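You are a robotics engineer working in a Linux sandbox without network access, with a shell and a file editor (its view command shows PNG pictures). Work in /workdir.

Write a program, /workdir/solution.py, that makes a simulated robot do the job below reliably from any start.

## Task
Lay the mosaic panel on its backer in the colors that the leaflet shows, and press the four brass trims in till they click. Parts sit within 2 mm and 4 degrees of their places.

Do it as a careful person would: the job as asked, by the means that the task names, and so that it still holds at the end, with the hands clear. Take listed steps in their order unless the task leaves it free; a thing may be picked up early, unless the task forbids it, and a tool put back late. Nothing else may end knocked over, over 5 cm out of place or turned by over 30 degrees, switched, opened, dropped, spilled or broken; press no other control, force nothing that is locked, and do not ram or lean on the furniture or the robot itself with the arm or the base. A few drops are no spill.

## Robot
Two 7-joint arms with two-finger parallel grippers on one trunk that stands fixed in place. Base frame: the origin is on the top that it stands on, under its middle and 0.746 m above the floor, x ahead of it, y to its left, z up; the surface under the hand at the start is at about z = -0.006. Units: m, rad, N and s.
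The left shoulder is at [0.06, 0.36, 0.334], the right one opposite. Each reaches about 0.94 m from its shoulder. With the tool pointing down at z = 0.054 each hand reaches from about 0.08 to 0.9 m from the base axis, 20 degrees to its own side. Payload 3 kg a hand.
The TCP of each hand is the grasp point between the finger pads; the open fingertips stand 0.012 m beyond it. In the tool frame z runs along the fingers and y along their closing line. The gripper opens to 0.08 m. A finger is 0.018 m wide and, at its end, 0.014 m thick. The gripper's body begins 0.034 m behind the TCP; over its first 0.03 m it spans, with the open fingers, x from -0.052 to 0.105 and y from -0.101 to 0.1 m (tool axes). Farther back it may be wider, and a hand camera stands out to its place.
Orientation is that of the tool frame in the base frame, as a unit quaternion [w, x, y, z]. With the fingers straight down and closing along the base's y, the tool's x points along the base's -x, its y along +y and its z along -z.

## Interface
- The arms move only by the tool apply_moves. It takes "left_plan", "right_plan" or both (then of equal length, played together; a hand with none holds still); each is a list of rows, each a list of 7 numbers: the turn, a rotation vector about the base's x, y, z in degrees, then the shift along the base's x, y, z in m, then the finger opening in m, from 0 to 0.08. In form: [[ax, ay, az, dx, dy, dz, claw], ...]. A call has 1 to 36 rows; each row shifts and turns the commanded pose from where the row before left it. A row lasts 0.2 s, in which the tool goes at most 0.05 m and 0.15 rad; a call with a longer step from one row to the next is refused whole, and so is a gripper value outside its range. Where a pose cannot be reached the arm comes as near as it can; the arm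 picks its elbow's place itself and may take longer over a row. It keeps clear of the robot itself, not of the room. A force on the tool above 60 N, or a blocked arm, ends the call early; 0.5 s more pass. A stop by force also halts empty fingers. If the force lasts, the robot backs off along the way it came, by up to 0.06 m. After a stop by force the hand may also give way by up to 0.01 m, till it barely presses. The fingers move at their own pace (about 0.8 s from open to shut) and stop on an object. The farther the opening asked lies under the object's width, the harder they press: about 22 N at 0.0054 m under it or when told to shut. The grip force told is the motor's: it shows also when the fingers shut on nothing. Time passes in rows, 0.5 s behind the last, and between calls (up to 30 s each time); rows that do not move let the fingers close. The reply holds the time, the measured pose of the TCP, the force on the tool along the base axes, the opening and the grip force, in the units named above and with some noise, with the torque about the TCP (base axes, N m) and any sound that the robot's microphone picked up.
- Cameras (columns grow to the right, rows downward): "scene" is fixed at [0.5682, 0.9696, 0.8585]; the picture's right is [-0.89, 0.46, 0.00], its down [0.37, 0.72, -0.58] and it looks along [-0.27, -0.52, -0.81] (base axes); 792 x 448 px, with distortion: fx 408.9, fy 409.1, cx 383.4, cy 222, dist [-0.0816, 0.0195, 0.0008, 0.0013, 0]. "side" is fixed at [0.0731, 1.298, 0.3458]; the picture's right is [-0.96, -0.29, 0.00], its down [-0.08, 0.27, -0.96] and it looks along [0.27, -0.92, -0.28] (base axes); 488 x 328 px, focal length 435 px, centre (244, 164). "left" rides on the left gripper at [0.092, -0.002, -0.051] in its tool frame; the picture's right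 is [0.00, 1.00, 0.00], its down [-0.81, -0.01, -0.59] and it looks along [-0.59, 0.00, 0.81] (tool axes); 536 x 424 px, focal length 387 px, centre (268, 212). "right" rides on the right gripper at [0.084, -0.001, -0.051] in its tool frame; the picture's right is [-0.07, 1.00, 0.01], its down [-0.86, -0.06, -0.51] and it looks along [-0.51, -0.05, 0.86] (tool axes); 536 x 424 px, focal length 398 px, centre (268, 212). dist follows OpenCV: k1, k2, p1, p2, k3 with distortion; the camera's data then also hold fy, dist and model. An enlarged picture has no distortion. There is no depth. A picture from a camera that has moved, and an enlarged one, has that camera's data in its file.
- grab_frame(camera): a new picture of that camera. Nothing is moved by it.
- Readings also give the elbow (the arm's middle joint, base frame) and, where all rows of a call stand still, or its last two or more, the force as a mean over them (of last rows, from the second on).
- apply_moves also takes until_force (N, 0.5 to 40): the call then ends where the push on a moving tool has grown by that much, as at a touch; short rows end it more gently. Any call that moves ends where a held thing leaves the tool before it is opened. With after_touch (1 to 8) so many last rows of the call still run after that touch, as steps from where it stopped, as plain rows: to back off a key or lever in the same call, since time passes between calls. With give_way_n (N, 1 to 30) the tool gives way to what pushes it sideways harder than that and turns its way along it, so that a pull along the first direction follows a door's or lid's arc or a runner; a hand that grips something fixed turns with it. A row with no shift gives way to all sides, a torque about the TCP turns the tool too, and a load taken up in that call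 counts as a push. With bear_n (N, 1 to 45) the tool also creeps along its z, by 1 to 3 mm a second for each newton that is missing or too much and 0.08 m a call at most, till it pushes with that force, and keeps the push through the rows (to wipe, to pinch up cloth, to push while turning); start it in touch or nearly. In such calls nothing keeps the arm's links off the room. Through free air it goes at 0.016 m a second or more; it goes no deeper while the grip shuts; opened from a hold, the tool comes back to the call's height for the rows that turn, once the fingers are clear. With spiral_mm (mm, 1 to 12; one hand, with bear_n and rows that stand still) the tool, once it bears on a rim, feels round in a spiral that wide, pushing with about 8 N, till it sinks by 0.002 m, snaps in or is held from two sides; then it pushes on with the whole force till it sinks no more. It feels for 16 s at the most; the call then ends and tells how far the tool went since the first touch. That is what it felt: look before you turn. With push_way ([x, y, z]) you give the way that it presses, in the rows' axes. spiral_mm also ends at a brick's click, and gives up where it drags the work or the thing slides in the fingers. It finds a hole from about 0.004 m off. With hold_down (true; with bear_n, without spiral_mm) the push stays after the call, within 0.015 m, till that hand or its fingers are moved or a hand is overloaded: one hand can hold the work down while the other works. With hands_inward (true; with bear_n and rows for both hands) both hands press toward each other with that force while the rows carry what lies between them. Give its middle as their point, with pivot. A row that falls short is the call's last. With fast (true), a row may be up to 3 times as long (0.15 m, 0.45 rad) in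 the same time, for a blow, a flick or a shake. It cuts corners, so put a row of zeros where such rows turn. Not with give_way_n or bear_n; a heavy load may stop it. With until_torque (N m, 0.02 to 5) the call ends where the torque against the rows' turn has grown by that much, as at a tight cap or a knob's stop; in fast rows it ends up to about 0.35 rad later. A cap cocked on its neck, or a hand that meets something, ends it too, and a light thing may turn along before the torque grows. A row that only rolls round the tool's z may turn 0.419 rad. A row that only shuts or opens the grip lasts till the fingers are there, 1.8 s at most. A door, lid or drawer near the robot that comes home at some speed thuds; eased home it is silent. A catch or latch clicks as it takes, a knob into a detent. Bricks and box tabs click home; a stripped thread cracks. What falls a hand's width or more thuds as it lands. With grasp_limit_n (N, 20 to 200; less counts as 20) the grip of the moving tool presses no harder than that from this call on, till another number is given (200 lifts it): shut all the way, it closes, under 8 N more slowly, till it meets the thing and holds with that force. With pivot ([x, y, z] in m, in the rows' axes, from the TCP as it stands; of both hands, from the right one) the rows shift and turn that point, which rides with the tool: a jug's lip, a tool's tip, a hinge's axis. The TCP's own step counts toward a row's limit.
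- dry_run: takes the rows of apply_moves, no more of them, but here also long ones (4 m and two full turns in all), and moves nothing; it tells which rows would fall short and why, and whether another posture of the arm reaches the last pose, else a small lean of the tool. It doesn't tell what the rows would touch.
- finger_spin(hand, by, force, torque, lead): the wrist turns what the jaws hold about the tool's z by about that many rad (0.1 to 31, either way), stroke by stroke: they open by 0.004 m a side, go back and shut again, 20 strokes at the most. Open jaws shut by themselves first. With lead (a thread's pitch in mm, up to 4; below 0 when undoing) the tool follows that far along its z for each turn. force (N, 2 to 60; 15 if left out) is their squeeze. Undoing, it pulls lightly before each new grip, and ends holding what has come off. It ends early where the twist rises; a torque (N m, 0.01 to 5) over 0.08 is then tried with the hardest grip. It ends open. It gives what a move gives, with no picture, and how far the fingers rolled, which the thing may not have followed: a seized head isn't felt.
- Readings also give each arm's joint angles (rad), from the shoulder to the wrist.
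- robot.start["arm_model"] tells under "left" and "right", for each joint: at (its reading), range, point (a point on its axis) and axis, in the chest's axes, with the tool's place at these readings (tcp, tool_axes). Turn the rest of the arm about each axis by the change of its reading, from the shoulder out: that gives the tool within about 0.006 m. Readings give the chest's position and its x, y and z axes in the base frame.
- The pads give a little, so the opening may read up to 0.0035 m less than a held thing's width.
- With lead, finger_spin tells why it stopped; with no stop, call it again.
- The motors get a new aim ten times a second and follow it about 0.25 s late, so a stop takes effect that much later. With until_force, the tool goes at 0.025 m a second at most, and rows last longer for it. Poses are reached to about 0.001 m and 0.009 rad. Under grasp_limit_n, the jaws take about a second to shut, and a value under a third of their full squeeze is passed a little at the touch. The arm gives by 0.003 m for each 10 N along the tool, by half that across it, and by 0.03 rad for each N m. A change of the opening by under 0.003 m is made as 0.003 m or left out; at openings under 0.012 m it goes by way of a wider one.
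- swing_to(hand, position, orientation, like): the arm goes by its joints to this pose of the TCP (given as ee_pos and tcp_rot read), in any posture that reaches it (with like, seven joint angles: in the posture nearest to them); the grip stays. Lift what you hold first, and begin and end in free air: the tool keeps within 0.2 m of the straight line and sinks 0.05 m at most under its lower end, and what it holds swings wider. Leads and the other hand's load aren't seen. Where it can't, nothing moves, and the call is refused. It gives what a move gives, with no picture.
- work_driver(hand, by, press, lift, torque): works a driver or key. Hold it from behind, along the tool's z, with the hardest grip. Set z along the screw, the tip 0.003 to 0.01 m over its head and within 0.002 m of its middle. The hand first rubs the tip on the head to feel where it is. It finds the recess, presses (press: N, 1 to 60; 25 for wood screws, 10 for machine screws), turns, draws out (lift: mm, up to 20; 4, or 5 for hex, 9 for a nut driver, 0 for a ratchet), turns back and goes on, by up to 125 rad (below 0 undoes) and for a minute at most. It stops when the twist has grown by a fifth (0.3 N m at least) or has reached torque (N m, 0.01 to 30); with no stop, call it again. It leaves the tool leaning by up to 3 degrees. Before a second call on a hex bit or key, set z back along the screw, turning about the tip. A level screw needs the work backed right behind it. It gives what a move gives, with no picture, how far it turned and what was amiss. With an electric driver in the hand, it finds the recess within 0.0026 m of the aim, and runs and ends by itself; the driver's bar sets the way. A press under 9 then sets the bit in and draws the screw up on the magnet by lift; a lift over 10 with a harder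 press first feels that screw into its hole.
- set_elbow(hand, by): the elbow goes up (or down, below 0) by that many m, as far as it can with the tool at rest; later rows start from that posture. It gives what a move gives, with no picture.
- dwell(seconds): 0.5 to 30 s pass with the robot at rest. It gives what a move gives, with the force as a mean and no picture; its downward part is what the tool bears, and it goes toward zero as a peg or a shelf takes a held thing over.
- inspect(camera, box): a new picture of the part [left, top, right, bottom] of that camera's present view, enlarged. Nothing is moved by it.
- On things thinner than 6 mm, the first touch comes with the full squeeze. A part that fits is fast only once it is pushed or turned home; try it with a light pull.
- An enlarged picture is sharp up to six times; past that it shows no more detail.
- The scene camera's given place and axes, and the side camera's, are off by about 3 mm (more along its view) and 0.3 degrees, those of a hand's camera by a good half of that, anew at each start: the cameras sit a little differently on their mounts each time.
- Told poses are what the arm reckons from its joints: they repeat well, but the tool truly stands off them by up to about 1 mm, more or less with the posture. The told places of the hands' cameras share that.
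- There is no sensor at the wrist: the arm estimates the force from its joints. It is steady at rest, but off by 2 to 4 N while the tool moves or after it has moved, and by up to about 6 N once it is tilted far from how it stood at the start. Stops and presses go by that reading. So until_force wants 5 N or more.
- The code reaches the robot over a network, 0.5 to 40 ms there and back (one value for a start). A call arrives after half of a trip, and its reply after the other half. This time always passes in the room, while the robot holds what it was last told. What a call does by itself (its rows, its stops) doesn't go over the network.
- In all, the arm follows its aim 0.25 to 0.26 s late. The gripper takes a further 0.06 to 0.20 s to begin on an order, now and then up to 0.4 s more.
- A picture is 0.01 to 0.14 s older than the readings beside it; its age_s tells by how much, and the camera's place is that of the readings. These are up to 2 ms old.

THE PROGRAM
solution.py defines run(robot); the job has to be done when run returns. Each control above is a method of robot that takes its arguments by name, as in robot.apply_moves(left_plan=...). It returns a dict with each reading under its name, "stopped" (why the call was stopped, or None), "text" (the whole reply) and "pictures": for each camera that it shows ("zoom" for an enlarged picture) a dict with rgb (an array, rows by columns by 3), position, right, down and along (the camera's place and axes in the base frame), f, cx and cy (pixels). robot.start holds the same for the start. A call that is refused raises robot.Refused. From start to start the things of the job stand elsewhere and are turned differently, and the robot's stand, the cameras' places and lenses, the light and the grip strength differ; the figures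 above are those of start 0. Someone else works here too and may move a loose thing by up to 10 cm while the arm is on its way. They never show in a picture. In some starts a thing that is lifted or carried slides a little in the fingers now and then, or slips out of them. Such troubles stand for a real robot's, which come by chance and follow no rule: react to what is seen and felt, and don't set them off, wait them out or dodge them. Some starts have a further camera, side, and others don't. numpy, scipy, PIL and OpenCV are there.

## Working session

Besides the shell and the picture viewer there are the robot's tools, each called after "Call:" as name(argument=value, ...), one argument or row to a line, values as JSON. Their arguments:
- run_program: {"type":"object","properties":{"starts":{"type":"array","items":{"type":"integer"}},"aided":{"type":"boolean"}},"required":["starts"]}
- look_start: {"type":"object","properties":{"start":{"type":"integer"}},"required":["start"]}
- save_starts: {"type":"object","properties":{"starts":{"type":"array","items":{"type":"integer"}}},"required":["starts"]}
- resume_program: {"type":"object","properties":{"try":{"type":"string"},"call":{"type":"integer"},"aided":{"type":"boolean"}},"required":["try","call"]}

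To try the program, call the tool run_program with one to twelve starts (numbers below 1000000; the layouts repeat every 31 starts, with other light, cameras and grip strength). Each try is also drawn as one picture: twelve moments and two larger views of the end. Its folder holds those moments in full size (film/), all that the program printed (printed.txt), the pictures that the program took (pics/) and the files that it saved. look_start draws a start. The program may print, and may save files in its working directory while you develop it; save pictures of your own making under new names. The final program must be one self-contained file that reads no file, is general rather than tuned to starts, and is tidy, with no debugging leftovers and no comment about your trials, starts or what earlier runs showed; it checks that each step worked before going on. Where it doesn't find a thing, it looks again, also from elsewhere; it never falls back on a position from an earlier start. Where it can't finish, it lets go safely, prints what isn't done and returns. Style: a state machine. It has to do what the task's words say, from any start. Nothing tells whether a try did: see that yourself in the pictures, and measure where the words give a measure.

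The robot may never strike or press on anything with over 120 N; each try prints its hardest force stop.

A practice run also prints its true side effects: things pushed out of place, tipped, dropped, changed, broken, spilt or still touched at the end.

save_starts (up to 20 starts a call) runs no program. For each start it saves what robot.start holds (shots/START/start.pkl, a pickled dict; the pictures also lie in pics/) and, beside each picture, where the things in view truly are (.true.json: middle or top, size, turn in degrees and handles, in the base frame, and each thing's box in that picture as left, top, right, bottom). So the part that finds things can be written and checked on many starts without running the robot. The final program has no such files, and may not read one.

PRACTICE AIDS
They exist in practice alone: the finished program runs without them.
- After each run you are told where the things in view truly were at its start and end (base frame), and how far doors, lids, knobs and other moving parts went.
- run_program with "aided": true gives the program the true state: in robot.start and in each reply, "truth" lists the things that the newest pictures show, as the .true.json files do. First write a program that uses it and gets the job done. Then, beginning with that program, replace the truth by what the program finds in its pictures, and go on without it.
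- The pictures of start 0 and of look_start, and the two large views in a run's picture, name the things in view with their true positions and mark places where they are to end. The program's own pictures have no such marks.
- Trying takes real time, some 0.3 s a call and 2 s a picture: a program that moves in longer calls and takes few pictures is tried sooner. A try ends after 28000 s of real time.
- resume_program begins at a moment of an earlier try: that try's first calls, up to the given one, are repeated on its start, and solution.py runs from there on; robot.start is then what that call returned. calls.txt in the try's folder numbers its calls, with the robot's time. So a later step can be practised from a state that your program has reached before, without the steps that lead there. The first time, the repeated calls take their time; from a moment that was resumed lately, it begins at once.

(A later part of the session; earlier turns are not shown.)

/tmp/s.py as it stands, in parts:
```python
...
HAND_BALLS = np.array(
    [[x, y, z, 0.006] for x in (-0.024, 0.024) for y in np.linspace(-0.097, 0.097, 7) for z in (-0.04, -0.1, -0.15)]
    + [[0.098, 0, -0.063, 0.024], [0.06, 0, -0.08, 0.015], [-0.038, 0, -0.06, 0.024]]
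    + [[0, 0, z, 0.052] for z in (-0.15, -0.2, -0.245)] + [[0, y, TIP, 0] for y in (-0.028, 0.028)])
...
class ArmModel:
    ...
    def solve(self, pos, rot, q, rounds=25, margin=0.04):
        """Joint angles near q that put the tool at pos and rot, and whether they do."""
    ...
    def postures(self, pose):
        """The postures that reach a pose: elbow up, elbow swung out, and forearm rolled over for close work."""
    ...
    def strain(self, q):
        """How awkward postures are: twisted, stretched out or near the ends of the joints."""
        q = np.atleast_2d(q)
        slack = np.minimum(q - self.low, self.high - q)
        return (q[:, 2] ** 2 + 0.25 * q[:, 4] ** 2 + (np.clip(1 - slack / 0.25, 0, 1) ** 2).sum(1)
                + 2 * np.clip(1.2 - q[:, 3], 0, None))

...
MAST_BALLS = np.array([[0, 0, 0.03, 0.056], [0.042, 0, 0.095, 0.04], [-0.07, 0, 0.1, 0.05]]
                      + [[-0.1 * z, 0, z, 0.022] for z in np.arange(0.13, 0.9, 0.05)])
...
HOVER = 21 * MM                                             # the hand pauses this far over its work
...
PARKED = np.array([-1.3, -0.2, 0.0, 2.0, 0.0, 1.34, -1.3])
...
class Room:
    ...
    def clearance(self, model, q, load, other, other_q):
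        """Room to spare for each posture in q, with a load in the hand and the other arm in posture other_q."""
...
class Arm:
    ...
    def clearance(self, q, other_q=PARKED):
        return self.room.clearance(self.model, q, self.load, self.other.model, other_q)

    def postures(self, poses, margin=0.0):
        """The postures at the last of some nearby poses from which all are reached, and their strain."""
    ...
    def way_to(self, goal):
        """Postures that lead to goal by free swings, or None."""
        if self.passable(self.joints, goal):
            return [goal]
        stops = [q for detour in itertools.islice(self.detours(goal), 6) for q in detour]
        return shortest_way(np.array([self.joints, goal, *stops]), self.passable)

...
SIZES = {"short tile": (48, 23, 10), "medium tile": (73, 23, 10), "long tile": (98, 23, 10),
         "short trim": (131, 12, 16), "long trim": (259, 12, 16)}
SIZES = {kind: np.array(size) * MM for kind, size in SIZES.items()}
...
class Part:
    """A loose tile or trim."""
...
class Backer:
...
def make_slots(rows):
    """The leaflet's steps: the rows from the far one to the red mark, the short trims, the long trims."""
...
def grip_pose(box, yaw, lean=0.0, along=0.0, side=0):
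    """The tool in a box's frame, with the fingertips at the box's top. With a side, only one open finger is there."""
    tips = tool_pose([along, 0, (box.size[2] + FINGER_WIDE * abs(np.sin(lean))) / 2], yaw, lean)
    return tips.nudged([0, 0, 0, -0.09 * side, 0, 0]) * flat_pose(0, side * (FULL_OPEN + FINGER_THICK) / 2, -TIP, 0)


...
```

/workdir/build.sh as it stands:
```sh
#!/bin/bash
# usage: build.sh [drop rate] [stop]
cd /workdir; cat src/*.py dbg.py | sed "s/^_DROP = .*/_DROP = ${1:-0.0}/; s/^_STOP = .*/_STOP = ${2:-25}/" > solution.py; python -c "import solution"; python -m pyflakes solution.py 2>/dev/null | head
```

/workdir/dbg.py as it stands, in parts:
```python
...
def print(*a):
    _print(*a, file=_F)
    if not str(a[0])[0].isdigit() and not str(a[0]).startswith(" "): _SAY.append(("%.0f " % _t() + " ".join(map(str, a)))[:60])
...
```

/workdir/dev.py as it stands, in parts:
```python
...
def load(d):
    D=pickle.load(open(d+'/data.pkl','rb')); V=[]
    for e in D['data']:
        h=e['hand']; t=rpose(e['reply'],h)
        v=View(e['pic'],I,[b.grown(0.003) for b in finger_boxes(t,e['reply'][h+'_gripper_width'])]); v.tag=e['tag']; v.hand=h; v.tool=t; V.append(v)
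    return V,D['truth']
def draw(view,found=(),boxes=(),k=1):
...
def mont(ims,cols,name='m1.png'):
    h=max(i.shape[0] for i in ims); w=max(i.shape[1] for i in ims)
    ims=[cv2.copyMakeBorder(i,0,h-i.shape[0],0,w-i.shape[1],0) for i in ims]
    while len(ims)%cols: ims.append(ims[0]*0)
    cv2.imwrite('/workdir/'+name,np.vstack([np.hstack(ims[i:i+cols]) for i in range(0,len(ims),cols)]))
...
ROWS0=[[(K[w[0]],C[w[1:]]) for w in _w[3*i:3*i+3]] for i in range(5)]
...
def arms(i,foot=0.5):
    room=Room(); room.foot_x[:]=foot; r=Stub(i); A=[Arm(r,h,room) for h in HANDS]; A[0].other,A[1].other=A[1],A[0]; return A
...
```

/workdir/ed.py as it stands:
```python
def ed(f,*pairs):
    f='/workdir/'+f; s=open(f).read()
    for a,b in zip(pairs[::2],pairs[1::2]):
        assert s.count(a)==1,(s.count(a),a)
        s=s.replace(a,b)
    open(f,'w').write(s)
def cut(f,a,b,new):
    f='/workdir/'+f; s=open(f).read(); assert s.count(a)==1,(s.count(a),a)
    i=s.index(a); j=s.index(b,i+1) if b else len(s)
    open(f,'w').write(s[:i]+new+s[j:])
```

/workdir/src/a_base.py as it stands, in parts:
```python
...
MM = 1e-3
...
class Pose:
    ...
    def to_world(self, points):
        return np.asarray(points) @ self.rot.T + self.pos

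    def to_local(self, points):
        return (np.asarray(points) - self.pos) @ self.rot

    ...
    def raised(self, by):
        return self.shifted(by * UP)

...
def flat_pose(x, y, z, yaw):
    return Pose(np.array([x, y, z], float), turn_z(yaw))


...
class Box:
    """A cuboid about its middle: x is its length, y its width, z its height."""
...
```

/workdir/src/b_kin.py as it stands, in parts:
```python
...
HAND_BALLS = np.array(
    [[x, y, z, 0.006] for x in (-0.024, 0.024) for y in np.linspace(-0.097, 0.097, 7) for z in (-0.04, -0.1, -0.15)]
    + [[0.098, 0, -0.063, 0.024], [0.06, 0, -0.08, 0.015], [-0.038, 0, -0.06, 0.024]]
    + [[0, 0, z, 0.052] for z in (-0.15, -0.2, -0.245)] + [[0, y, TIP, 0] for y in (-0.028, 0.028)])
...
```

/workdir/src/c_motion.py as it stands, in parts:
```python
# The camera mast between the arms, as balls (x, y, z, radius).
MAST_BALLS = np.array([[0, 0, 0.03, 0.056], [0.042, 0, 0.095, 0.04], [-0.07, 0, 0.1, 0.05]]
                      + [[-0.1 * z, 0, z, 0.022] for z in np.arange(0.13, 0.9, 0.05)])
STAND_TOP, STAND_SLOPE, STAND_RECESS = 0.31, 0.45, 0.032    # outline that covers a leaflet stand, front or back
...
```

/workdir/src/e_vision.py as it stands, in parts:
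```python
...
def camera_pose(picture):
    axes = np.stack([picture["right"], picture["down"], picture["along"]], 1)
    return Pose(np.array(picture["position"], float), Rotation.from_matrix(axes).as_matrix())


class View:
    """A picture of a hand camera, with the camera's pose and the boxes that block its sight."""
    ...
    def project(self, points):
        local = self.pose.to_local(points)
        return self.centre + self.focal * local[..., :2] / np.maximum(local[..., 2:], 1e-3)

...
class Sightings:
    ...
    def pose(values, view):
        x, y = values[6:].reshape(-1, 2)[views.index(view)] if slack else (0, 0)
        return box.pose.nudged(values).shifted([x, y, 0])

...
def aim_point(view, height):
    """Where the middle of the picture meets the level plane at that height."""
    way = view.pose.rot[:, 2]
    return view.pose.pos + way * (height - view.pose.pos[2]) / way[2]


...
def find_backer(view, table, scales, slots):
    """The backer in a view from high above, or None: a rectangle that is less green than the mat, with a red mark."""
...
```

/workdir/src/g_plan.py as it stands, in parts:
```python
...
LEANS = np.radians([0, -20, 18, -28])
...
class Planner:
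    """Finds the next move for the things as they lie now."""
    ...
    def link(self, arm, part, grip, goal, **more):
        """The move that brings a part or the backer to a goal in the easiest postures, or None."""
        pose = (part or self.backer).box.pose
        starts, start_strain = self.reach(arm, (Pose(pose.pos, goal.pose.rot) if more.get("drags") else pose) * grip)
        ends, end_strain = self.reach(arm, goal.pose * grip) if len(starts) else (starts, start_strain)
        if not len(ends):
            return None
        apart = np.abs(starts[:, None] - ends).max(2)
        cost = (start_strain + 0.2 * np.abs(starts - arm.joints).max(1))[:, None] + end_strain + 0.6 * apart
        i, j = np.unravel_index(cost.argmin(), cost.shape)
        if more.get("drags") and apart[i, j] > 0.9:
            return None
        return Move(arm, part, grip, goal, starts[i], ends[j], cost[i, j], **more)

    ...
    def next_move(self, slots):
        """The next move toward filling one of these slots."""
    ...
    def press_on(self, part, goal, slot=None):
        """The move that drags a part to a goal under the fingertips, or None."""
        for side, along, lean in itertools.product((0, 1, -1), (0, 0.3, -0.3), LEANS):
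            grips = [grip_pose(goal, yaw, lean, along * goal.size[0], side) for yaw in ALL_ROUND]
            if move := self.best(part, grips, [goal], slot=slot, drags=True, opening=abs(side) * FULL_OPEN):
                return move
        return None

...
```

View /workdir/m1.png

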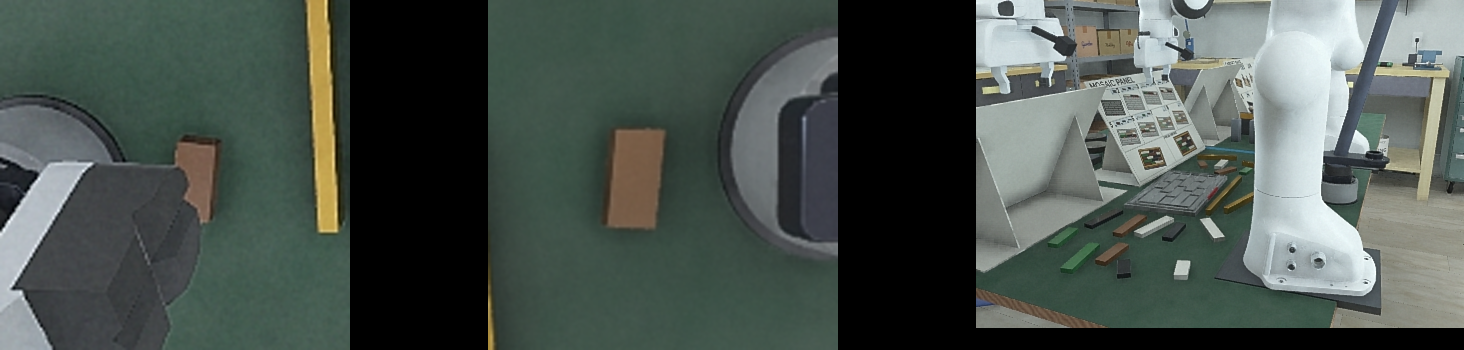

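```bash
cd /workdir && cat > t74.py <<'E'
from dev import *
A=arms(27,0.49); room=A[0].room; room.table=-0.002; room.ends=(-0.4,0.7)
box=Box(flat_pose(0.096,0.01,0.003,np.radians(-96)),SIZES['short tile']*0.97)
for side in (0,1,-1):
  for lean in (0,-20,18,-28,28,-36,36,-45):
    o=[]
    for yaw in range(0,360,45):
        tool=box.pose*grip_pose(box,np.radians(yaw),np.radians(lean),0,side)
        for a in A:
            q=a.model.postures(tool.raised(-4*MM))
            if len(q):
                q2,r=a.model.solve(tool.raised(HOVER).pos,tool.rot,q)
                c=np.minimum(a.clearance(q),a.clearance(q2))
                c[~r]=-1
                k=c.argmax()
                if c[k]>-0.012: o.append('%s%d:%.0f/%.1f'%(a.name[0],yaw,c[k]/MM,a.model.strain(q)[k]))
    print(side,lean,' '.join(o))
E
python t74.py
```

```text
0 0 
0 -20 
0 18 
0 -28 
0 28 
0 -36 
0 36 
0 -45 
1 0 
1 -20 
1 18 
1 -28 
1 28 
1 -36 l270:-7/5.3 r270:-7/0.4
1 36 
1 -45 l270:-7/0.5 r270:-7/0.4
-1 0 
-1 -20 
-1 18 l90:-11/5.2 r90:-11/0.5
-1 -28 l315:-7/1.1 r315:-7/0.4
-1 28 
-1 -36 l315:1/0.9 r315:1/0.3
-1 36 
-1 -45 l315:-7/1.0 r315:-7/0.7
```

```bash
cd /workdir && cat > t75.py <<'E'
from dev import *
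A=arms(27,0.49); room=A[0].room; room.ends=(-0.4,0.7)
for table in (-0.002,-0.012,0.004):
  room.table=table
  box=Box(flat_pose(0.096,0.01,table+0.005,np.radians(-96)),SIZES['short tile']*0.97); o=[]
  for side,lean,yaw,along in itertools.product((0,1,-1),(0,-20,18,-28,-36,-42),range(0,360,15),(0,0.3,-0.3)):
        tool=box.pose*grip_pose(box,np.radians(yaw),np.radians(lean),along*box.size[0],side)
        c=min((np.linalg.norm(tool.raised(h).to_world(HAND_BALLS[:,:3])[:,None]-MAST_BALLS[:,:3],axis=2)-HAND_BALLS[:,3:]-MAST_BALLS[:,3]).min()-0.012 for h in (-4*MM,HOVER))
        if c>0:
            o.append((round(c/MM),side,lean,yaw,along,[len(a.postures([tool.raised(-4*MM),tool.raised(HOVER)],MM)[0]) for a in A]))
  print(table,len(o),sorted(o)[::-1][:14])
E
python t75.py; grep -h "backer \[" runs/0[34]*/log.txt | awk '{gsub(/[\[\]]/," "); print $4}' | sort -n | sed -n '1p;$p'
```

```text
-0.002 12 [(11, -1, -42, 330, -0.3, [0, 0]), (10, 1, -42, 270, -0.3, [0, 0]), (6, -1, -42, 315, 0, [0, 0]), (5, 1, -36, 270, -0.3, [8, 6]), (5, 1, -42, 255, 0, [0, 0]), (5, -1, -36, 330, -0.3, [9, 5]), (4, -1, -42, 300, 0.3, [0, 0]), (3, 1, -42, 240, 0.3, [0, 0]), (3, -1, -42, 315, -0.3, [0, 0]), (2, 1, -42, 285, -0.3, [0, 0]), (1, 1, -42, 255, -0.3, [0, 0]), (1, -1, -36, 315, 0, [0, 0])]
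-0.012 11 [(7, -1, -42, 330, -0.3, [0, 0]), (6, 1, -42, 270, -0.3, [0, 0]), (3, 1, -42, 255, 0, [0, 0]), (3, 1, -42, 255, -0.3, [0, 0]), (2, 1, -42, 240, 0.3, [0, 0]), (2, -1, -36, 330, -0.3, [8, 5]), (2, -1, -42, 345, -0.3, [0, 0]), (2, -1, -42, 315, 0, [0, 0]), (1, 1, -36, 270, -0.3, [0, 0]), (1, -1, -42, 330, 0, [0, 0]), (0, -1, -42, 315, 0.3, [0, 0])]
0.004 15 [(11, 1, -42, 270, -0.3, [0, 0]), (10, -1, -42, 330, -0.3, [0, 0]), (6, -1, -42, 315, 0, [0, 0]), (6, -1, -42, 315, -0.3, [0, 0]), (5, 1, -36, 270, -0.3, [8, 6]), (5, 1, -42, 285, -0.3, [0, 0]), (5, 1, -42, 255, 0, [0, 0]), (5, -1, -36, 330, -0.3, [9, 5]), (4, -1, -42, 300, 0.3, [0, 0]), (3, 1, -42, 270, 0, [0, 0]), (3, 1, -42, 240, 0.3, [0, 0]), (2, 1, -42, 255, 0.3, [0, 0]), (1, -1, -42, 300, 0, [0, 0]), (0, 1, -42, 255, -0.3, [0, 0])]
-0.0094
-0.0008
```

```bash
cd /workdir && cat > t76.py <<'E'
from dev import *
import json
C=[]
for d in glob.glob('runs/042_*')+glob.glob('runs/041_*'):
  for f in glob.glob(d+'/pics/*.json'):
    if 'scene' in f or 'side' in f or 'true' in f: continue
    j=json.load(open(f)); p=camera_pose(j); l=p.to_local([0.04,0,0.08]); px=j['f']*l[:2]/l[2]
    if l[2]>0 and abs(px[0])<200 and -160<px[1]<70: C.append((np.linalg.norm(l),f,p.pos))
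C.sort(key=lambda c:c[0]); sel=[]
for c in C:
    if all(np.linalg.norm(c[2]-s[2])>0.13 for s in sel): sel.append(c)
ims=[]
B=Box(flat_pose(-0.01,0,0.095,0),np.array([0.15,0.056,0.02]))
for dist,f,pos in sel[:6]:
    v=View(dict(json.load(open(f)),rgb=cv2.imread(f[:-4]+'png')[:,:,::-1]),I,[]); print(f,pos)
    k=3; im=cv2.copyMakeBorder(draw(v,boxes=[B],k=k),400,400,400,400,0); x,y=(v.project(np.array([0.04,0,0.08]))*k).astype(int)+400; r=int(min(390,k*v.focal*0.085/dist))
    ims.append(cv2.resize(im[y-r:y+r,x-r:x+r],(400,400),interpolation=cv2.INTER_AREA))
mont(ims,3); pickle.dump(sel[:6],open('o76.pkl','wb'))
E
python t76.py
```

```text
runs/042_start23/pics/832_right.json [0.124  0.0281 0.39  ]
runs/041_start18/pics/1012_left.json [0.257  0.0538 0.3322]
runs/042_start28/pics/995_left.json [ 0.1307 -0.2093  0.3588]
runs/042_start25/pics/143_left.json [ 0.2128 -0.0758  0.4122]
```

View /workdir/m1.png

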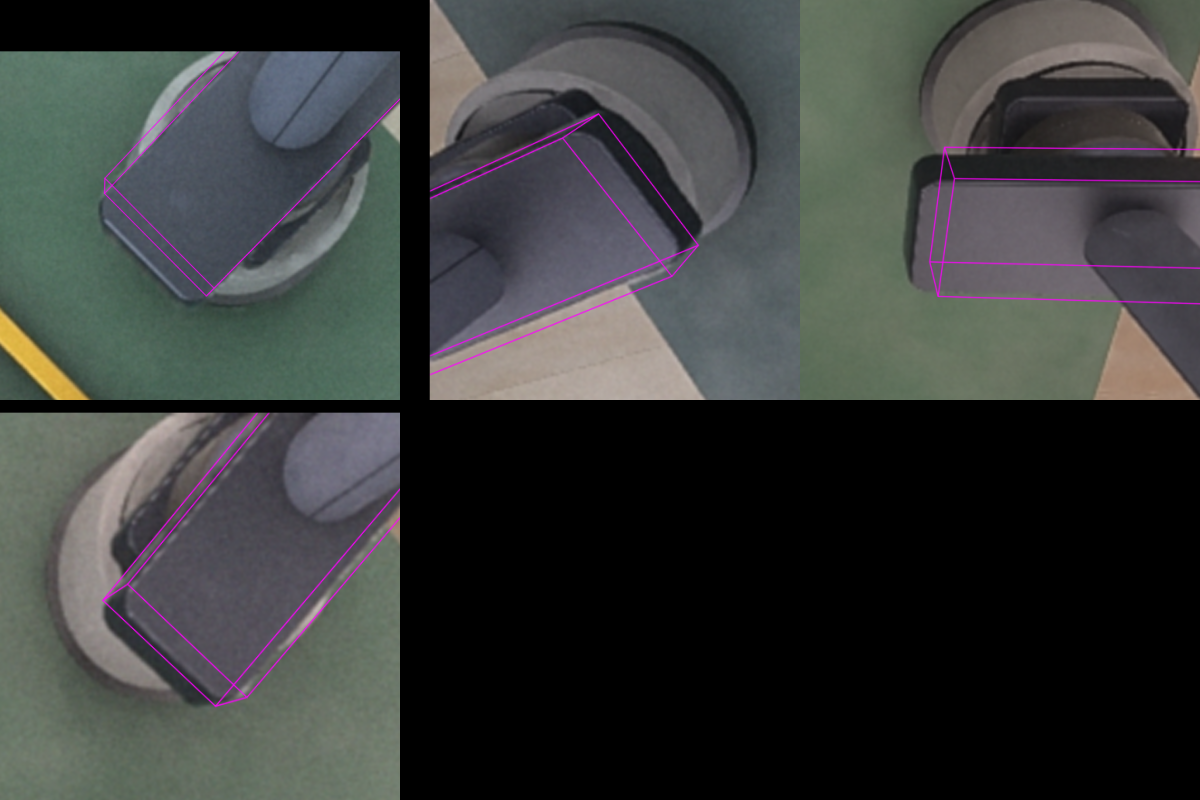

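```bash
cd /workdir && cat > t77.py <<'E'
from dev import *
A=arms(27,0.49); room=A[0].room; room.ends=(-0.4,0.7)
H=np.array([[x,y,z,0.006] for x in (-0.024,0,0.024) for y in np.linspace(-0.097,0.097,21) for z in np.linspace(-0.04,-0.15,12)]+HAND_BALLS[42:].tolist()+[[x,0,-0.08,0.015] for x in (0.03,0.045,0.075)])
F=np.array([[x,s*y,z,0.002] for x in (-0.009,0.009) for s in (-1,1) for y,z in ((0.042,0.01),(0.052,0.01),(0.046,-0.007),(0.066,-0.007),(0.046,-0.02),(0.066,-0.02),(0.066,-0.033))])
H=np.vstack([H,F])
def true_gap(tool):
    p=tool.to_world(H[:,:3]); r=H[:,3]
    plate=np.linalg.norm(np.maximum(np.abs(p-[0,0,0.103])-[0.074,0.028,0.011],0),axis=1)-r
    foot=np.hypot(np.maximum(np.hypot(p[:,0],p[:,1])-0.056,0),np.maximum(p[:,2]-0.045,0))-r
    pole=np.hypot(p[:,0]+0.1*p[:,2],p[:,1])-0.022-r
    return np.array([plate.min(),foot.min(),pole.min()])
MAST_BALLS[:,2]-=5
table=room.table=-0.008
box=Box(flat_pose(0.096,0.01,table+0.005,np.radians(-96)),SIZES['short tile']*0.97); o=[]
for side,lean,yaw,along in itertools.product((0,1,-1),(0,-20,18,-28,-36),range(0,360,15),(0,0.3,-0.3)):
        tool=box.pose*grip_pose(box,np.radians(yaw),np.radians(lean),along*box.size[0],side)
        c=np.min([true_gap(tool.raised(h)) for h in (-4*MM,0.01,HOVER)],0)
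        if c.min()>0.009:
            o.append((round(c.min()/MM),(c/MM).round().tolist(),side,lean,yaw,along,[len(a.postures([tool.raised(-4*MM),tool.raised(HOVER)],MM)[0]) for a in A]))
o=[x for x in sorted(o)[::-1] if sum(x[-1])]; print(len(o))
for x in o[:26]: print(x)
E
python t77.py
```

```text
8
(17, [17.0, 35.0, 60.0], 1, -36, 270, -0.3, [8, 6])
(16, [16.0, 34.0, 48.0], 1, -28, 270, -0.3, [8, 6])
(14, [14.0, 25.0, 61.0], -1, -36, 330, -0.3, [9, 6])
(11, [11.0, 30.0, 68.0], 1, -36, 255, -0.3, [7, 10])
(11, [11.0, 13.0, 47.0], -1, -36, 345, -0.3, [7, 6])
(10, [10.0, 33.0, 61.0], -1, 18, 105, -0.3, [10, 7])
(10, [10.0, 28.0, 39.0], 1, -20, 270, -0.3, [8, 9])
(9, [9.0, 31.0, 63.0], 1, -36, 255, 0, [7, 10])
```

```bash
cd /workdir && cat > /tmp/e1.py <<'E'
from ed import *
ed('src/b_kin.py','''    [[x, y, z, 0.006] for x in (-0.024, 0.024) for y in np.linspace(-0.097, 0.097, 7) for z in (-0.04, -0.1, -0.15)]
''','''    [[x, y, -z, 0.006] for x in (-0.024, 0.024) for y in np.linspace(-0.097, 0.097, 7) for z in (0.04, 0.07, 0.1, 0.15)]
''','''# The camera mast between the arms, as balls (x, y, z, radius).
MAST_BALLS = np.array([[0, 0, 0.03, 0.056], [0.042, 0, 0.095, 0.04], [-0.07, 0, 0.1, 0.05]]
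''','''# The camera mast between the arms, as balls (x, y, z, radius): foot, bracket, pole.
MAST_BALLS = np.array([[0, 0, 0.03, 0.056], [-0.07, 0, 0.1, 0.05]]
                      + [[x, y, 0.103, 0.018] for x in (0.03, 0.06) for y in (-0.012, 0.012)]
''')
ed('src/g_plan.py','''        if more.get("drags") and apart[i, j] > 0.9:
''','''        if more.get("drags") and (apart[i, j] > 0.9 or arm.clearance(np.linspace(starts[i], ends[j], 9)).min() < 0):
''','''        for side, along, lean in itertools.product((0, 1, -1), (0, 0.3, -0.3), LEANS):
''','''        for side, along, lean in [*itertools.product((0, 1, -1), (0, 0.3, -0.3), LEANS),
                                  *itertools.product((1, -1), (0.38, -0.38), np.radians([-28, -35]))]:
''')
E
PYTHONPATH=. python /tmp/e1.py; cat > t78.py <<'E'
from dev import *
A=arms(27,0.49); room=A[0].room; room.ends=(-0.4,0.7)
rng=np.random.default_rng(0)
for k in range(8):
  table=room.table=rng.uniform(-0.011,0.001); sc=rng.uniform(.93,1.06); d=rng.normal(0,0.001,2)
  box=Box(flat_pose(0.096+d[0],0.01+d[1],table+0.005,np.radians(-96)),SIZES['short tile']*sc)
  P=[Part('short tile',box,'brown')]+[Part('long trim',Box(flat_pose(x,y,table+0.008,np.radians(92)),SIZES['long trim']*sc),'brass') for x,y in((0.18,0.11),(0.23,0.07))]
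  for a in A: a.reply=dict(a.reply); a.reply[a.name+'_joint angles']=PARKED
  b=Backer(flat_pose(0.342,0.1,table,-np.pi/2),sc); S=make_slots(ROWS0); print('%.3f %.2f'%(table,sc),end=' ')
  for n in range(5):
    t=time.time()
    try: m=Planner(A,b,S,P,Box(flat_pose(0.37,0.13,table,0),np.array([.5,.8,0]))).next_move([S[11]])
    except Setback: print('FAIL'); break
    w=m.arm.way_to(m.start)
    print('|',m.arm.name[0],m.part.kind[-4:],'drag' if m.drags else 'pick',(m.goal.pose.pos-m.part.box.pose.pos)[:2].round(3),'lean %.0f'%np.degrees(m.grip.tilt),w is not None and len(w),'%.0fs'%(time.time()-t),end=' ')
    if m.slot: break
    m.part.box=m.goal
  print()
E
timeout 550 python t78.py
```

```text
-0.003 0.97 FAIL

-0.001 1.05 FAIL

-0.004 1.05 FAIL

-0.001 0.93 FAIL

-0.001 1.00 FAIL

-0.011 0.95 FAIL

-0.004 0.98 FAIL

-0.003 1.01 FAIL
Traceback (most recent call last):
  File "/tmp/e1.py", line 2, in <module>
    ed('src/b_kin.py','''    [[x, y, z, 0.006] for x in (-0.024, 0.024) for y in np.linspace(-0.097, 0.097, 7) for z in (-0.04, -0.1, -0.15)]
    ~~^^^^^^^^^^^^^^^^^^^^^^^^^^^^^^^^^^^^^^^^^^^^^^^^^^^^^^^^^^^^^^^^^^^^^^^^^^^^^^^^^^^^^^^^^^^^^^^^^^^^^^^^^^^^^^^^^^^^^^^^^^^^^^^^^^^^^^^
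  File "/workdir/ed.py", line 4, in ed
    assert s.count(a)==1,(s.count(a),a)
           ^^^^^^^^^^^^^
AssertionError: (0, '# The camera mast between the arms, as balls (x, y, z, radius).\nMAST_BALLS = np.array([[0, 0, 0.03, 0.056], [0.042, 0, 0.095, 0.04], [-0.07, 0, 0.1, 0.05]]\n')
```

```bash
cd /workdir && python - <<'E'
s=open('/tmp/e1.py').read()
s=s.replace("""''','''# The camera mast between the arms, as balls (x, y, z, radius).\n""","""''')\ned('src/c_motion.py','''# The camera mast between the arms, as balls (x, y, z, radius).\n""")
open('/tmp/e1.py','w').write(s)
E
PYTHONPATH=. python /tmp/e1.py && timeout 550 python t78.py
```

```text
-0.003 0.97 | r tile drag [0.009 0.09 ] lean 28 2 4s | l tile pick [ 0.21  -0.086] lean 0 3 1s 
-0.001 1.05 | r tile drag [0.009 0.09 ] lean 28 2 4s | l tile pick [ 0.207 -0.094] lean 0 3 1s 
-0.004 1.05 | r tile drag [0.009 0.09 ] lean 28 2 4s | l tile pick [ 0.209 -0.094] lean 0 3 1s 
-0.001 0.93 | r tile drag [0.009 0.09 ] lean 28 2 4s | l tile pick [ 0.213 -0.082] lean 0 3 1s 
-0.001 1.00 | r tile drag [0.009 0.09 ] lean 28 2 4s | l tile pick [ 0.209 -0.09 ] lean 0 3 0s 
-0.011 0.95 | r tile drag [0.009 0.09 ] lean 21 2 4s | l tile pick [ 0.212 -0.085] lean 0 3 0s 
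-0.004 0.98 | r tile drag [0.009 0.09 ] lean 28 2 4s | l tile pick [ 0.211 -0.086] lean 0 3 1s 
-0.003 1.01 | r tile drag [0.009 0.09 ] lean 28 2 4s | l tile pick [ 0.21 -0.09] lean 0 3 1s 
```

```bash
cd /workdir && ./build.sh; cat > t79.py <<'E'
from dev import *
import json
d='runs/042_start28'
fs=sorted(glob.glob(d+'/pics/*.png'),key=lambda f:int(f.split('/')[-1].split('_')[0]))
for f in fs:
    if 'scene' in f or 'side' in f: continue
    j=json.load(open(f[:-3]+'json'))
    if j['position'][2]<0.27: continue
    v=View(dict(j,rgb=cv2.imread(f)[:,:,::-1]),I,[])
    if np.linalg.norm(aim_point(v,0)[:2]-[0.34,-0.06])>0.08: continue
    b=find_backer(v,-0.0045,[0.95],[])
    if b: print(f.split('/')[-1][:-4],b.pose.pos[:2].round(3),end='; ')
E
python t79.py
```

```text
012_left [ 0.367 -0.061]; 022_left [ 0.367 -0.061]; 103_right [ 0.339 -0.056]; 117_left [ 0.338 -0.053]; 125_right [ 0.339 -0.057]; 190_right [ 0.339 -0.057]; 326_right [ 0.34  -0.055]; 361_right [ 0.34  -0.055]; 634_left [ 0.34  -0.051]; 855_right [ 0.341 -0.056]; 983_left [ 0.345 -0.054]; 991_left [ 0.322 -0.054]; 1032_left [ 0.319 -0.055]; 1040_left [ 0.318 -0.063]; 
```

Call:
run_program(
  starts=[27,58,28,29,21,23],
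  aided=true,
)

```text
start 27: the program ran to its end; ended at 1367 s after 873 calls; force stops 0; side effects: none; picture: runs/044_start27/film.png
truly, at the start (base frame, m): ribbed backer middle [0.375, 0.1, 0.006], turned -87.0 degrees; long white tile middle [0.223, 0.285, 0.003], turned -52.0 degrees; short black tile middle [0.312, 0.478, 0.003], turned -59.0 degrees; medium brown tile middle [0.359, 0.44, 0.003], turned -94.0 degrees; medium green tile middle [0.486, 0.413, 0.003], turned -85.0 degrees; long brown tile middle [0.39, 0.322, 0.003], turned -93.0 degrees; short white tile middle [0.216, 0.449, 0.003], turned -73.0 degrees; short brown tile middle [0.406, -0.135, 0.003], turned -56.0 degrees; medium white tile middle [0.353, -0.157, 0.003], turned -89.0 degrees; long black tile middle [0.462, 0.307, 0.003], turned -101.0 degrees; long green tile middle [0.404, 0.469, 0.003], turned 95.0 degrees; medium black tile middle [0.291, 0.319, 0.003], turned 91.0 degrees; short brown tile middle [0.096, 0.01, 0.003], turned -96.0 degrees; medium brown tile middle [0.32, -0.098, 0.003], turned -120.0 degrees; short green tile middle [0.263, -0.114, 0.003], turned -99.0 degrees; long white tile middle [0.34, 0.31, 0.003], turned -106.0 degrees
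truly, at the end (base frame, m): ribbed backer middle [0.364, 0.105, 0.006], turned -88.0 degrees; long white tile middle [0.313, 0.04, 0.014], turned 92.0 degrees; short black tile middle [0.417, 0.095, 0.014], turned -88.0 degrees; medium brown tile middle [0.308, 0.177, 0.014], turned -88.0 degrees; medium green tile middle [0.387, 0.18, 0.014], turned -88.0 degrees; long brown tile middle [0.39, 0.094, 0.014], turned -88.0 degrees; short white tile middle [0.392, 0.018, 0.014], turned 92.0 degrees; short brown tile middle [0.34, 0.017, 0.014], turned -88.0 degrees; medium white tile middle [0.363, 0.129, 0.014], turned -88.0 degrees; long black tile middle [0.366, 0.042, 0.014], turned -88.0 degrees; long green tile middle [0.335, 0.167, 0.014], turned 92.0 degrees; medium black tile middle [0.338, 0.08, 0.014], turned 92.0 degrees; short brown tile middle [0.36, 0.191, 0.014], turned -88.0 degrees; medium brown tile middle [0.419, 0.032, 0.014], turned -87.0 degrees; short green tile middle [0.31, 0.115, 0.014], turned -88.0 degrees; long white tile middle [0.414, 0.169, 0.014], turned -88.0 degrees
4 402 place: stopped (left hand): the held thing left the tool; 444 put: stopped (right hand): the held thing left the tool;; 1367 The mosaic is laid and all four trims have clicked.

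start 58: the program ran to its end; ended at 1018 s after 701 calls; force stops 0; side effects: none; picture: runs/044_start58/film.png
truly, at the start (base frame, m): ribbed backer middle [0.375, 0.1, 0.006], turned -87.0 degrees; long white tile middle [0.223, 0.285, 0.003], turned -52.0 degrees; short black tile middle [0.312, 0.478, 0.003], turned -59.0 degrees; medium brown tile middle [0.359, 0.44, 0.003], turned -94.0 degrees; medium green tile middle [0.486, 0.413, 0.003], turned -85.0 degrees; long brown tile middle [0.39, 0.322, 0.003], turned -93.0 degrees; short white tile middle [0.216, 0.449, 0.003], turned -73.0 degrees; short brown tile middle [0.406, -0.135, 0.003], turned -56.0 degrees; medium white tile middle [0.353, -0.157, 0.003], turned -89.0 degrees; long black tile middle [0.462, 0.307, 0.003], turned -101.0 degrees; long green tile middle [0.404, 0.469, 0.003], turned 95.0 degrees; medium black tile middle [0.291, 0.319, 0.003], turned 91.0 degrees; short brown tile middle [0.096, 0.01, 0.003], turned -96.0 degrees; medium brown tile middle [0.32, -0.098, 0.003], turned -120.0 degrees; short green tile middle [0.263, -0.114, 0.003], turned -99.0 degrees; long white tile middle [0.34, 0.31, 0.003], turned -106.0 degrees
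truly, at the end (base frame, m): ribbed backer middle [0.367, 0.107, 0.006], turned -87.0 degrees; long white tile middle [0.318, 0.041, 0.014], turned 93.0 degrees; short black tile middle [0.421, 0.098, 0.014], turned -87.0 degrees; medium brown tile middle [0.311, 0.179, 0.014], turned -87.0 degrees; medium green tile middle [0.389, 0.184, 0.014], turned -87.0 degrees; long brown tile middle [0.394, 0.096, 0.014], turned -87.0 degrees; short white tile middle [0.398, 0.022, 0.014], turned 93.0 degrees; short brown tile middle [0.362, 0.194, 0.014], turned -87.0 degrees; medium white tile middle [0.366, 0.131, 0.014], turned -86.0 degrees; long black tile middle [0.371, 0.045, 0.014], turned -87.0 degrees; long green tile middle [0.337, 0.168, 0.014], turned 93.0 degrees; medium black tile middle [0.342, 0.081, 0.014], turned 93.0 degrees; short brown tile middle [0.346, 0.018, 0.014], turned -87.0 degrees; medium brown tile middle [0.424, 0.035, 0.014], turned -87.0 degrees; short green tile middle [0.313, 0.116, 0.014], turned -87.0 degrees; long white tile middle [0.416, 0.173, 0.014], turned -87.0 degrees
1 1018 The mosaic is laid and all four trims have clicked.

start 28: the program ran to its end; ended at 1341 s after 882 calls; force stops 0; side effects: none; picture: runs/044_start28/film.png
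truly, at the start (base frame, m): ribbed backer middle [0.371, -0.062, 0.003], turned -90.0 degrees; long white tile middle [0.359, 0.141, 0.0], turned -94.0 degrees; short black tile middle [0.44, -0.294, 0.0], turned -100.0 degrees; medium brown tile middle [0.185, 0.274, 0.0], turned 114.0 degrees; medium green tile middle [0.315, 0.171, 0.0], turned 90.0 degrees; long brown tile middle [0.376, 0.313, 0.0], turned 75.0 degrees; short white tile middle [0.279, -0.259, 0.0], turned 107.0 degrees; short brown tile middle [0.255, 0.289, 0.0], turned 99.0 degrees; medium white tile middle [0.39, -0.306, 0.0], turned 105.0 degrees; long black tile middle [0.429, 0.137, 0.0], turned -89.0 degrees; long green tile middle [0.152, 0.139, 0.0], turned -103.0 degrees; medium black tile middle [0.27, -0.415, 0.0], turned 9.0 degrees; short brown tile middle [0.129, -0.235, 0.0], turned -105.0 degrees; medium brown tile middle [0.417, 0.261, 0.0], turned -136.0 degrees; short green tile middle [0.315, -0.244, 0.0], turned -72.0 degrees; long white tile middle [0.326, 0.279, 0.0], turned 79.0 degrees
truly, at the end (base frame, m): ribbed backer middle [0.36, -0.067, 0.003], turned -90.0 degrees; long white tile middle [0.411, -0.006, 0.011], turned -90.0 degrees; short black tile middle [0.412, -0.079, 0.011], turned -90.0 degrees; medium brown tile middle [0.308, 0.006, 0.011], turned 90.0 degrees; medium green tile middle [0.385, 0.007, 0.011], turned 90.0 degrees; long brown tile middle [0.385, -0.079, 0.011], turned 90.0 degrees; short white tile middle [0.385, -0.152, 0.011], turned 90.0 degrees; short brown tile middle [0.359, 0.018, 0.011], turned 90.0 degrees; medium white tile middle [0.359, -0.043, 0.011], turned 90.0 degrees; long black tile middle [0.36, -0.129, 0.011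], turned -90.0 degrees; long green tile middle [0.334, -0.005, 0.011], turned -90.0 degrees; medium black tile middle [0.334, -0.091, 0.011], turned 90.0 degrees; short brown tile middle [0.333, -0.153, 0.011], turned 90.0 degrees; medium brown tile middle [0.411, -0.141, 0.011], turned -90.0 degrees; short green tile middle [0.307, -0.056, 0.011], turned -90.0 degrees; long white tile middle [0.308, -0.129, 0.011], turned 90.0 degrees
3 302 place: stopped (left hand): the held thing left the tool; 697 place: stopped (right hand): the held thing left the too; 1341 The mosaic is laid and all four trims have clicked.

start 29: the program ran to its end; ended at 1293 s after 882 calls; force stops 0; side effects: none; picture: runs/044_start29/film.png
truly, at the start (base frame, m): ribbed backer middle [0.37, 0.019, 0.0], turned -91.0 degrees; long white tile middle [0.114, 0.208, -0.003], turned -92.0 degrees; short black tile middle [0.38, -0.205, -0.003], turned -107.0 degrees; medium brown tile middle [0.42, 0.357, -0.003], turned -89.0 degrees; medium green tile middle [0.425, -0.192, -0.003], turned 80.0 degrees; long brown tile middle [0.446, 0.249, -0.003], turned -63.0 degrees; short white tile middle [0.271, -0.164, -0.003], turned -86.0 degrees; short brown tile middle [0.095, -0.075, -0.003], turned -132.0 degrees; medium white tile middle [0.277, 0.369, -0.003], turned -95.0 degrees; long black tile middle [0.249, 0.245, -0.003], turned 109.0 degrees; long green tile middle [0.377, 0.229, -0.003], turned 95.0 degrees; medium black tile middle [0.208, 0.357, -0.003], turned -73.0 degrees; short brown tile middle [0.313, -0.208, -0.003], turned -96.0 degrees; medium brown tile middle [0.317, 0.228, -0.003], turned 81.0 degrees; short green tile middle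 [0.471, 0.406, -0.003], turned 84.0 degrees; long white tile middle [0.339, 0.41, -0.003], turned 97.0 degrees
truly, at the end (base frame, m): ribbed backer middle [0.365, 0.019, 0.0], turned -91.0 degrees; long white tile middle [0.309, -0.047, 0.009], turned -91.0 degrees; short black tile middle [0.421, 0.005, 0.009], turned -91.0 degrees; medium brown tile middle [0.31, 0.098, 0.009], turned -91.0 degrees; medium green tile middle [0.394, 0.097, 0.009], turned 89.0 degrees; long brown tile middle [0.392, 0.006, 0.009], turned -91.0 degrees; short white tile middle [0.391, -0.073, 0.009], turned -91.0 degrees; short brown tile middle [0.336, -0.072, 0.009], turned -91.0 degrees; medium white tile middle [0.365, 0.044, 0.009], turned -91.0 degrees; long black tile middle [0.364, -0.047, 0.009], turned 89.0 degrees; long green tile middle [0.338, 0.086, 0.009], turned 89.0 degrees; medium black tile middle [0.337, -0.006, 0.009], turned -90.0 degrees; short brown tile middle [0.366, 0.111, 0.009], turned -91.0 degrees; medium brown tile middle [0.419, -0.061, 0.009], turned 89.0 degrees; short green tile middle [0.309, 0.033, 0.009], turned 89.0 degrees; long white tile middle [0.421, 0.084, 0.009], turned 90.0 degrees
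4 575 pick: stopped (left hand): the arm was blocked (arm near; 1047 place: the short trim does not go down into its place; 1293 The mosaic is laid and all four trims have clicked.

start 21: the program ran to its end; ended at 1298 s after 1024 calls; force stops 0; side effects: none; picture: runs/044_start21/film.png
truly, at the start (base frame, m): ribbed backer middle [0.344, 0.336, 0.0], turned -91.0 degrees; long white tile middle [0.359, 0.538, -0.003], turned -89.0 degrees; short black tile middle [0.173, 0.125, -0.003], turned -112.0 degrees; medium brown tile middle [0.254, 0.678, -0.003], turned -81.0 degrees; medium green tile middle [0.189, 0.018, -0.003], turned -11.0 degrees; long brown tile middle [0.422, 0.541, -0.003], turned -80.0 degrees; short white tile middle [0.293, 0.73, -0.003], turned 90.0 degrees; short brown tile middle [0.238, 0.131, -0.003], turned -122.0 degrees; medium white tile middle [0.144, 0.685, -0.003], turned -92.0 degrees; long black tile middle [0.338, 0.66, -0.003], turned 88.0 degrees; long green tile middle [0.386, 0.686, -0.003], turned -98.0 degrees; medium black tile middle [0.329, 0.078, -0.003], turned 71.0 degrees; short brown tile middle [0.298, 0.145, -0.003], turned -106.0 degrees; medium brown tile middle [0.263, 0.567, -0.003], turned 94.0 degrees; short green tile middle [0.409, 0.078, -0.003], turned -82.0 degrees; long white tile middle [0.31, 0.544, -0.003], turned -89.0 degrees
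truly, at the end (base frame, m): ribbed backer middle [0.332, 0.337, 0.0], turned -91.0 degrees; long white tile middle [0.388, 0.4, 0.009], turned -91.0 degrees; short black tile middle [0.386, 0.324, 0.009], turned -91.0 degrees; medium brown tile middle [0.384, 0.258, 0.009], turned -92.0 degrees; medium green tile middle [0.361, 0.414, 0.009], turned 88.0 degrees; long brown tile middle [0.359, 0.324, 0.009], turned -91.0 degrees; short white tile middle [0.357, 0.246, 0.009], turned -91.0 degrees; short brown tile middle [0.303, 0.249, 0.009], turned -91.0 degrees; medium white tile middle [0.333, 0.363, 0.009], turned -91.0 degrees; long black tile middle [0.33, 0.273, 0.009], turned -91.0 degrees; long green tile middle [0.441, 0.432, -0.003], turned 89.0 degrees; medium black tile middle [0.305, 0.313, 0.009], turned 88.0 degrees; short brown tile middle [0.334, 0.427, 0.009], turned -91.0 degrees; medium brown tile middle [0.263, 0.567, -0.003], turned 94.0 degrees; short green tile middle [0.409, 0.078, -0.003], turned -82.0 degrees; long white tile middle [0.31, 0.544, -0.003], turned -89.0 degrees
18 1260 choose: there is no room to get at the next part or its; 1291 choose: there is no room to get at the next part or its; 1298 Not done: green long tile of step 5, brown medium tile

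start 23: the program ran to its end; ended at 1248 s after 829 calls; force stops 1, the hardest at 60 N; side effects: none; picture: runs/044_start23/film.png
truly, at the start (base frame, m): ribbed backer middle [0.357, -0.001, -0.001], turned -89.0 degrees; long white tile middle [0.276, -0.307, -0.004], turned 17.0 degrees; short black tile middle [0.312, -0.179, -0.004], turned -68.0 degrees; medium brown tile middle [0.417, 0.35, -0.004], turned 63.0 degrees; medium green tile middle [0.157, -0.186, -0.004], turned 74.0 degrees; long brown tile middle [0.448, 0.229, -0.004], turned -86.0 degrees; short white tile middle [0.369, -0.177, -0.004], turned -74.0 degrees; short brown tile middle [0.272, -0.208, -0.004], turned -92.0 degrees; medium white tile middle [0.216, 0.226, -0.004], turned -94.0 degrees; long black tile middle [0.132, 0.211, -0.004], turned -106.0 degrees; long green tile middle [0.325, 0.383, -0.004], turned 86.0 degrees; medium black tile middle [0.205, 0.348, -0.004], turned 109.0 degrees; short brown tile middle [0.284, 0.357, -0.004], turned -89.0 degrees; medium brown tile middle [0.36, 0.343, -0.004], turned -94.0 degrees; short green tile middle [0.419, -0.193, -0.004], turned -63.0 degrees; long white tile middle [0.274, 0.233, -0.004], turned -88.0 degrees
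truly, at the end (base frame, m): ribbed backer middle [0.346, -0.001, -0.001], turned -90.0 degrees; long white tile middle [0.293, -0.063, 0.008], turned 90.0 degrees; short black tile middle [0.398, -0.014, 0.008], turned -90.0 degrees; medium brown tile middle [0.397, -0.075, 0.008], turned 90.0 degrees; medium green tile middle [0.371, 0.072, 0.008], turned 90.0 degrees; long brown tile middle [0.371, -0.013, 0.008], turned -90.0 degrees; short white tile middle [0.371, -0.087, 0.008], turned -90.0 degrees; short brown tile middle [0.346, 0.085, 0.008], turned -90.0 degrees; medium white tile middle [0.345, 0.023, 0.008], turned -90.0 degrees; long black tile middle [0.345, -0.063, 0.008], turned -90.0 degrees; long green tile middle [0.32, 0.061, 0.008], turned 90.0 degrees; medium black tile middle [0.319, -0.025, 0.008], turned 90.0 degrees; short brown tile middle [0.319, -0.087, 0.008], turned -90.0 degrees; medium brown tile middle [0.294, 0.073, 0.008], turned -90.0 degrees; short green tile middle [0.294, 0.012, 0.008], turned -90.0 degrees; long white tile middle [0.397, 0.061, 0.008], turned -90.0 degrees
2 1004 latch: the hand was stopped by force; 1248 The mosaic is laid and all four trims have clicked.
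```

```bash
cd /workdir && ls runs/042_start28/pics/*.png | sed 's/.*\///' | sort -n | tail -12 | tr '\n' ' '; echo; grep -v "^ \|^[0-9]" runs/044_start21/log.txt | uniq -c | cut -c1-80; grep -n "CHOOSE.*green long" runs/044_start21/log.txt | cut -c1-150; awk '/CHOOSE.*green long/{p=1} p' runs/044_start21/log.txt | head -24 | sed 's/array(//; s/  */ /g' | cut -c1-120; echo; grep -B7 -A2 "^pick: stopped (left hand): the arm was blocked\|does not go down" runs/044_start29/log.txt | sed 's/array(//; s/  */ /g' | cut -c1-140;  grep -B5 -A8 "^latch: the hand" runs/044_start23/log.txt | sed 's/array(//; s/  */ /g' | cut -c1-120
```

```text
947_left.png 961_left.png 970_left.png 983_left.png 991_left.png 995_left.png 1010_left.png 1019_left.png 1032_left.png 1037_left.png 1040_left.png 1047_right.png 
      2 drag: there is no free way for the arm
      1 pick: the short tile is not held as it should be
      3 place: stopped (left hand): the held thing left the tool; the commanded 
     11 choose: there is no room to get at the next part or its place
      1 Not done: green long tile of step 5, brown medium tile of step 6, green 
179: 628.2 CHOOSE left pick green long tile of step 5 long tile [0.385 0.688] [-0.079 -0.286] lean 0 cost 3.1 cpu 0.1
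193: 676.7 CHOOSE left pick green long tile of step 5 long tile [0.259 0.693] [ 0.048 -0.289] lean 0 cost 3.2 cpu 0.1
217: 811.1 CHOOSE left pick green long tile of step 5 long tile [0.394 0.514] [-0.087 -0.11 ] lean 0 cost 3.2 cpu 0.1
 628.2 CHOOSE left pick green long tile of step 5 long tile [0.385 0.688] [-0.079 -0.286] lean 0 cost 3.1 cpu 0.1
 628.2 pick
 #63 box 0.95 d [ 0.1 0.3 -0. ] [ 0. -0. -0.7]
 touch -0.6 over table, 5.4 over lowest
 width -1.3
 649.1 place
 REFUSED left [0.233 0.57 0.075] [ 0.1 0.5 -1.22 2.72 -2.01 -0.52 -2.99] it found no way there; nothing moved
 heard None | stopped stopped (left hand): the held thing left the tool; the commanded pose 
place: stopped (left hand): the held thing left the tool; the commanded pose is now the measured one
 654.2 let_go
 657.7 regain
 #64 backer 0.88 d [0.6 1.7 0. ] 0.28 deg
 #67 stray green 98 0.96 ([0.259, 0.693, 0.004]), 'yaw 39 tilt 2 h 10')
 true [0.26 0.692 0.005] -141.0 0
 676.7 CHOOSE left pick green long tile of step 5 long tile [0.259 0.693] [ 0.048 -0.289] lean 0 cost 3.2 cpu 0.1
 676.7 pick
 #68 box 0.95 d [ 0.1 -0.1 0. ] [-0. 0. 1.3]
 touch -0.4 over table, 5.6 over lowest
 width -1.3
 691.1 place
 REFUSED left [0.307 0.404 0.065] [ 0.33 0.28 -0.69 2.69 -2.49 -0.29 0.58] it found no way there; nothing moved
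 REFUSED left [0.307 0.404 0.065] [ 0.33 0.28 -0.69 2.69 -2.49 -0.29 0.58] it found no way there; nothing moved
 heard None | stopped stopped (left hand): the held thing left the tool; the commanded pose 
place: stopped (left hand): the held thing left the tool; the commanded pose is now the measured one

 touch 22.2 over table, 10.0 over lowest
 552.0 seat
 touch 22.1 over table, 3.6 over lowest
 556.7 CHOOSE left pick white medium tile of step 4 medium tile [0.276 0.369] [ 0.073 -0.327] lean 0 cost 2.7 cpu 0.1
 556.7 pick
 #49 box 0.95 d [ 1.5 -0.2 0. ] [-0. 0. 0.5]
 heard None | stopped stopped (left hand): the arm was blocked (arm near the robot's body); 
pick: stopped (left hand): the arm was blocked (arm near the robot's body); the commanded pose is now the measured one
 575.2 let_go
 579.2 regain
--
1031.2 place
 REFUSED right [ 0.244 -0.228 0.148] [ 0.13 -0.3 0.11 2.98 -2.45 -0.3 -0.91] it found no way there; nothing moved
 REFUSED right [0.28 0.152 0.079] [ 0.48 0.57 0.65 2.16 -0.62 0.6 -1.82] it found no way there; nothing moved
 REFUSED right [ 0.375 -0.02 0.134] [ 0.31 0.14 0.37 2.57 -1.53 0.15 -1.36] it found no way there; nothing moved
 #76 box 0.72 d [-0.3 0.2 -1. ] [0. 0. 0.]
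 #76 backer 0.92 d [-0. -1.2 -0.5] 0.43 deg
 touch 28.5 over table, 10.0 over lowest
place: the short trim does not go down into its place
1046.6 let_go
 touch 14.5 over table, 10.5 over lowest
 touch 24.1 over table, 8.7 over lowest
 998.5 latch
 touch 28.6 over table, 5.2 over lowest
 press 14 1.4 [-2.9, -0.6, 17.0]
 heard snap | stopped stopped in row 2 (right hand): the force on the tool passed its limit 
latch: the hand was stopped by force
1003.5 let_go
1007.7 regain
 #67 backer 0.77 d [0.2 0.6 0. ] 0.12 deg
 #70 stray brass 126 0.97 ([ 0.326, -0.12 , 0.019]), 'yaw 1 tilt 3 h 15')
1022.9 CHOOSE right shove brass short trim of step 7 short trim [ 0.326 -0.12 ] [ 0.001 -0. ] lean 0 cost 0.2 cpu 0.4
1022.9 shove
 touch 27.4 over table, 8.7 over lowest
1034.7 latch
```

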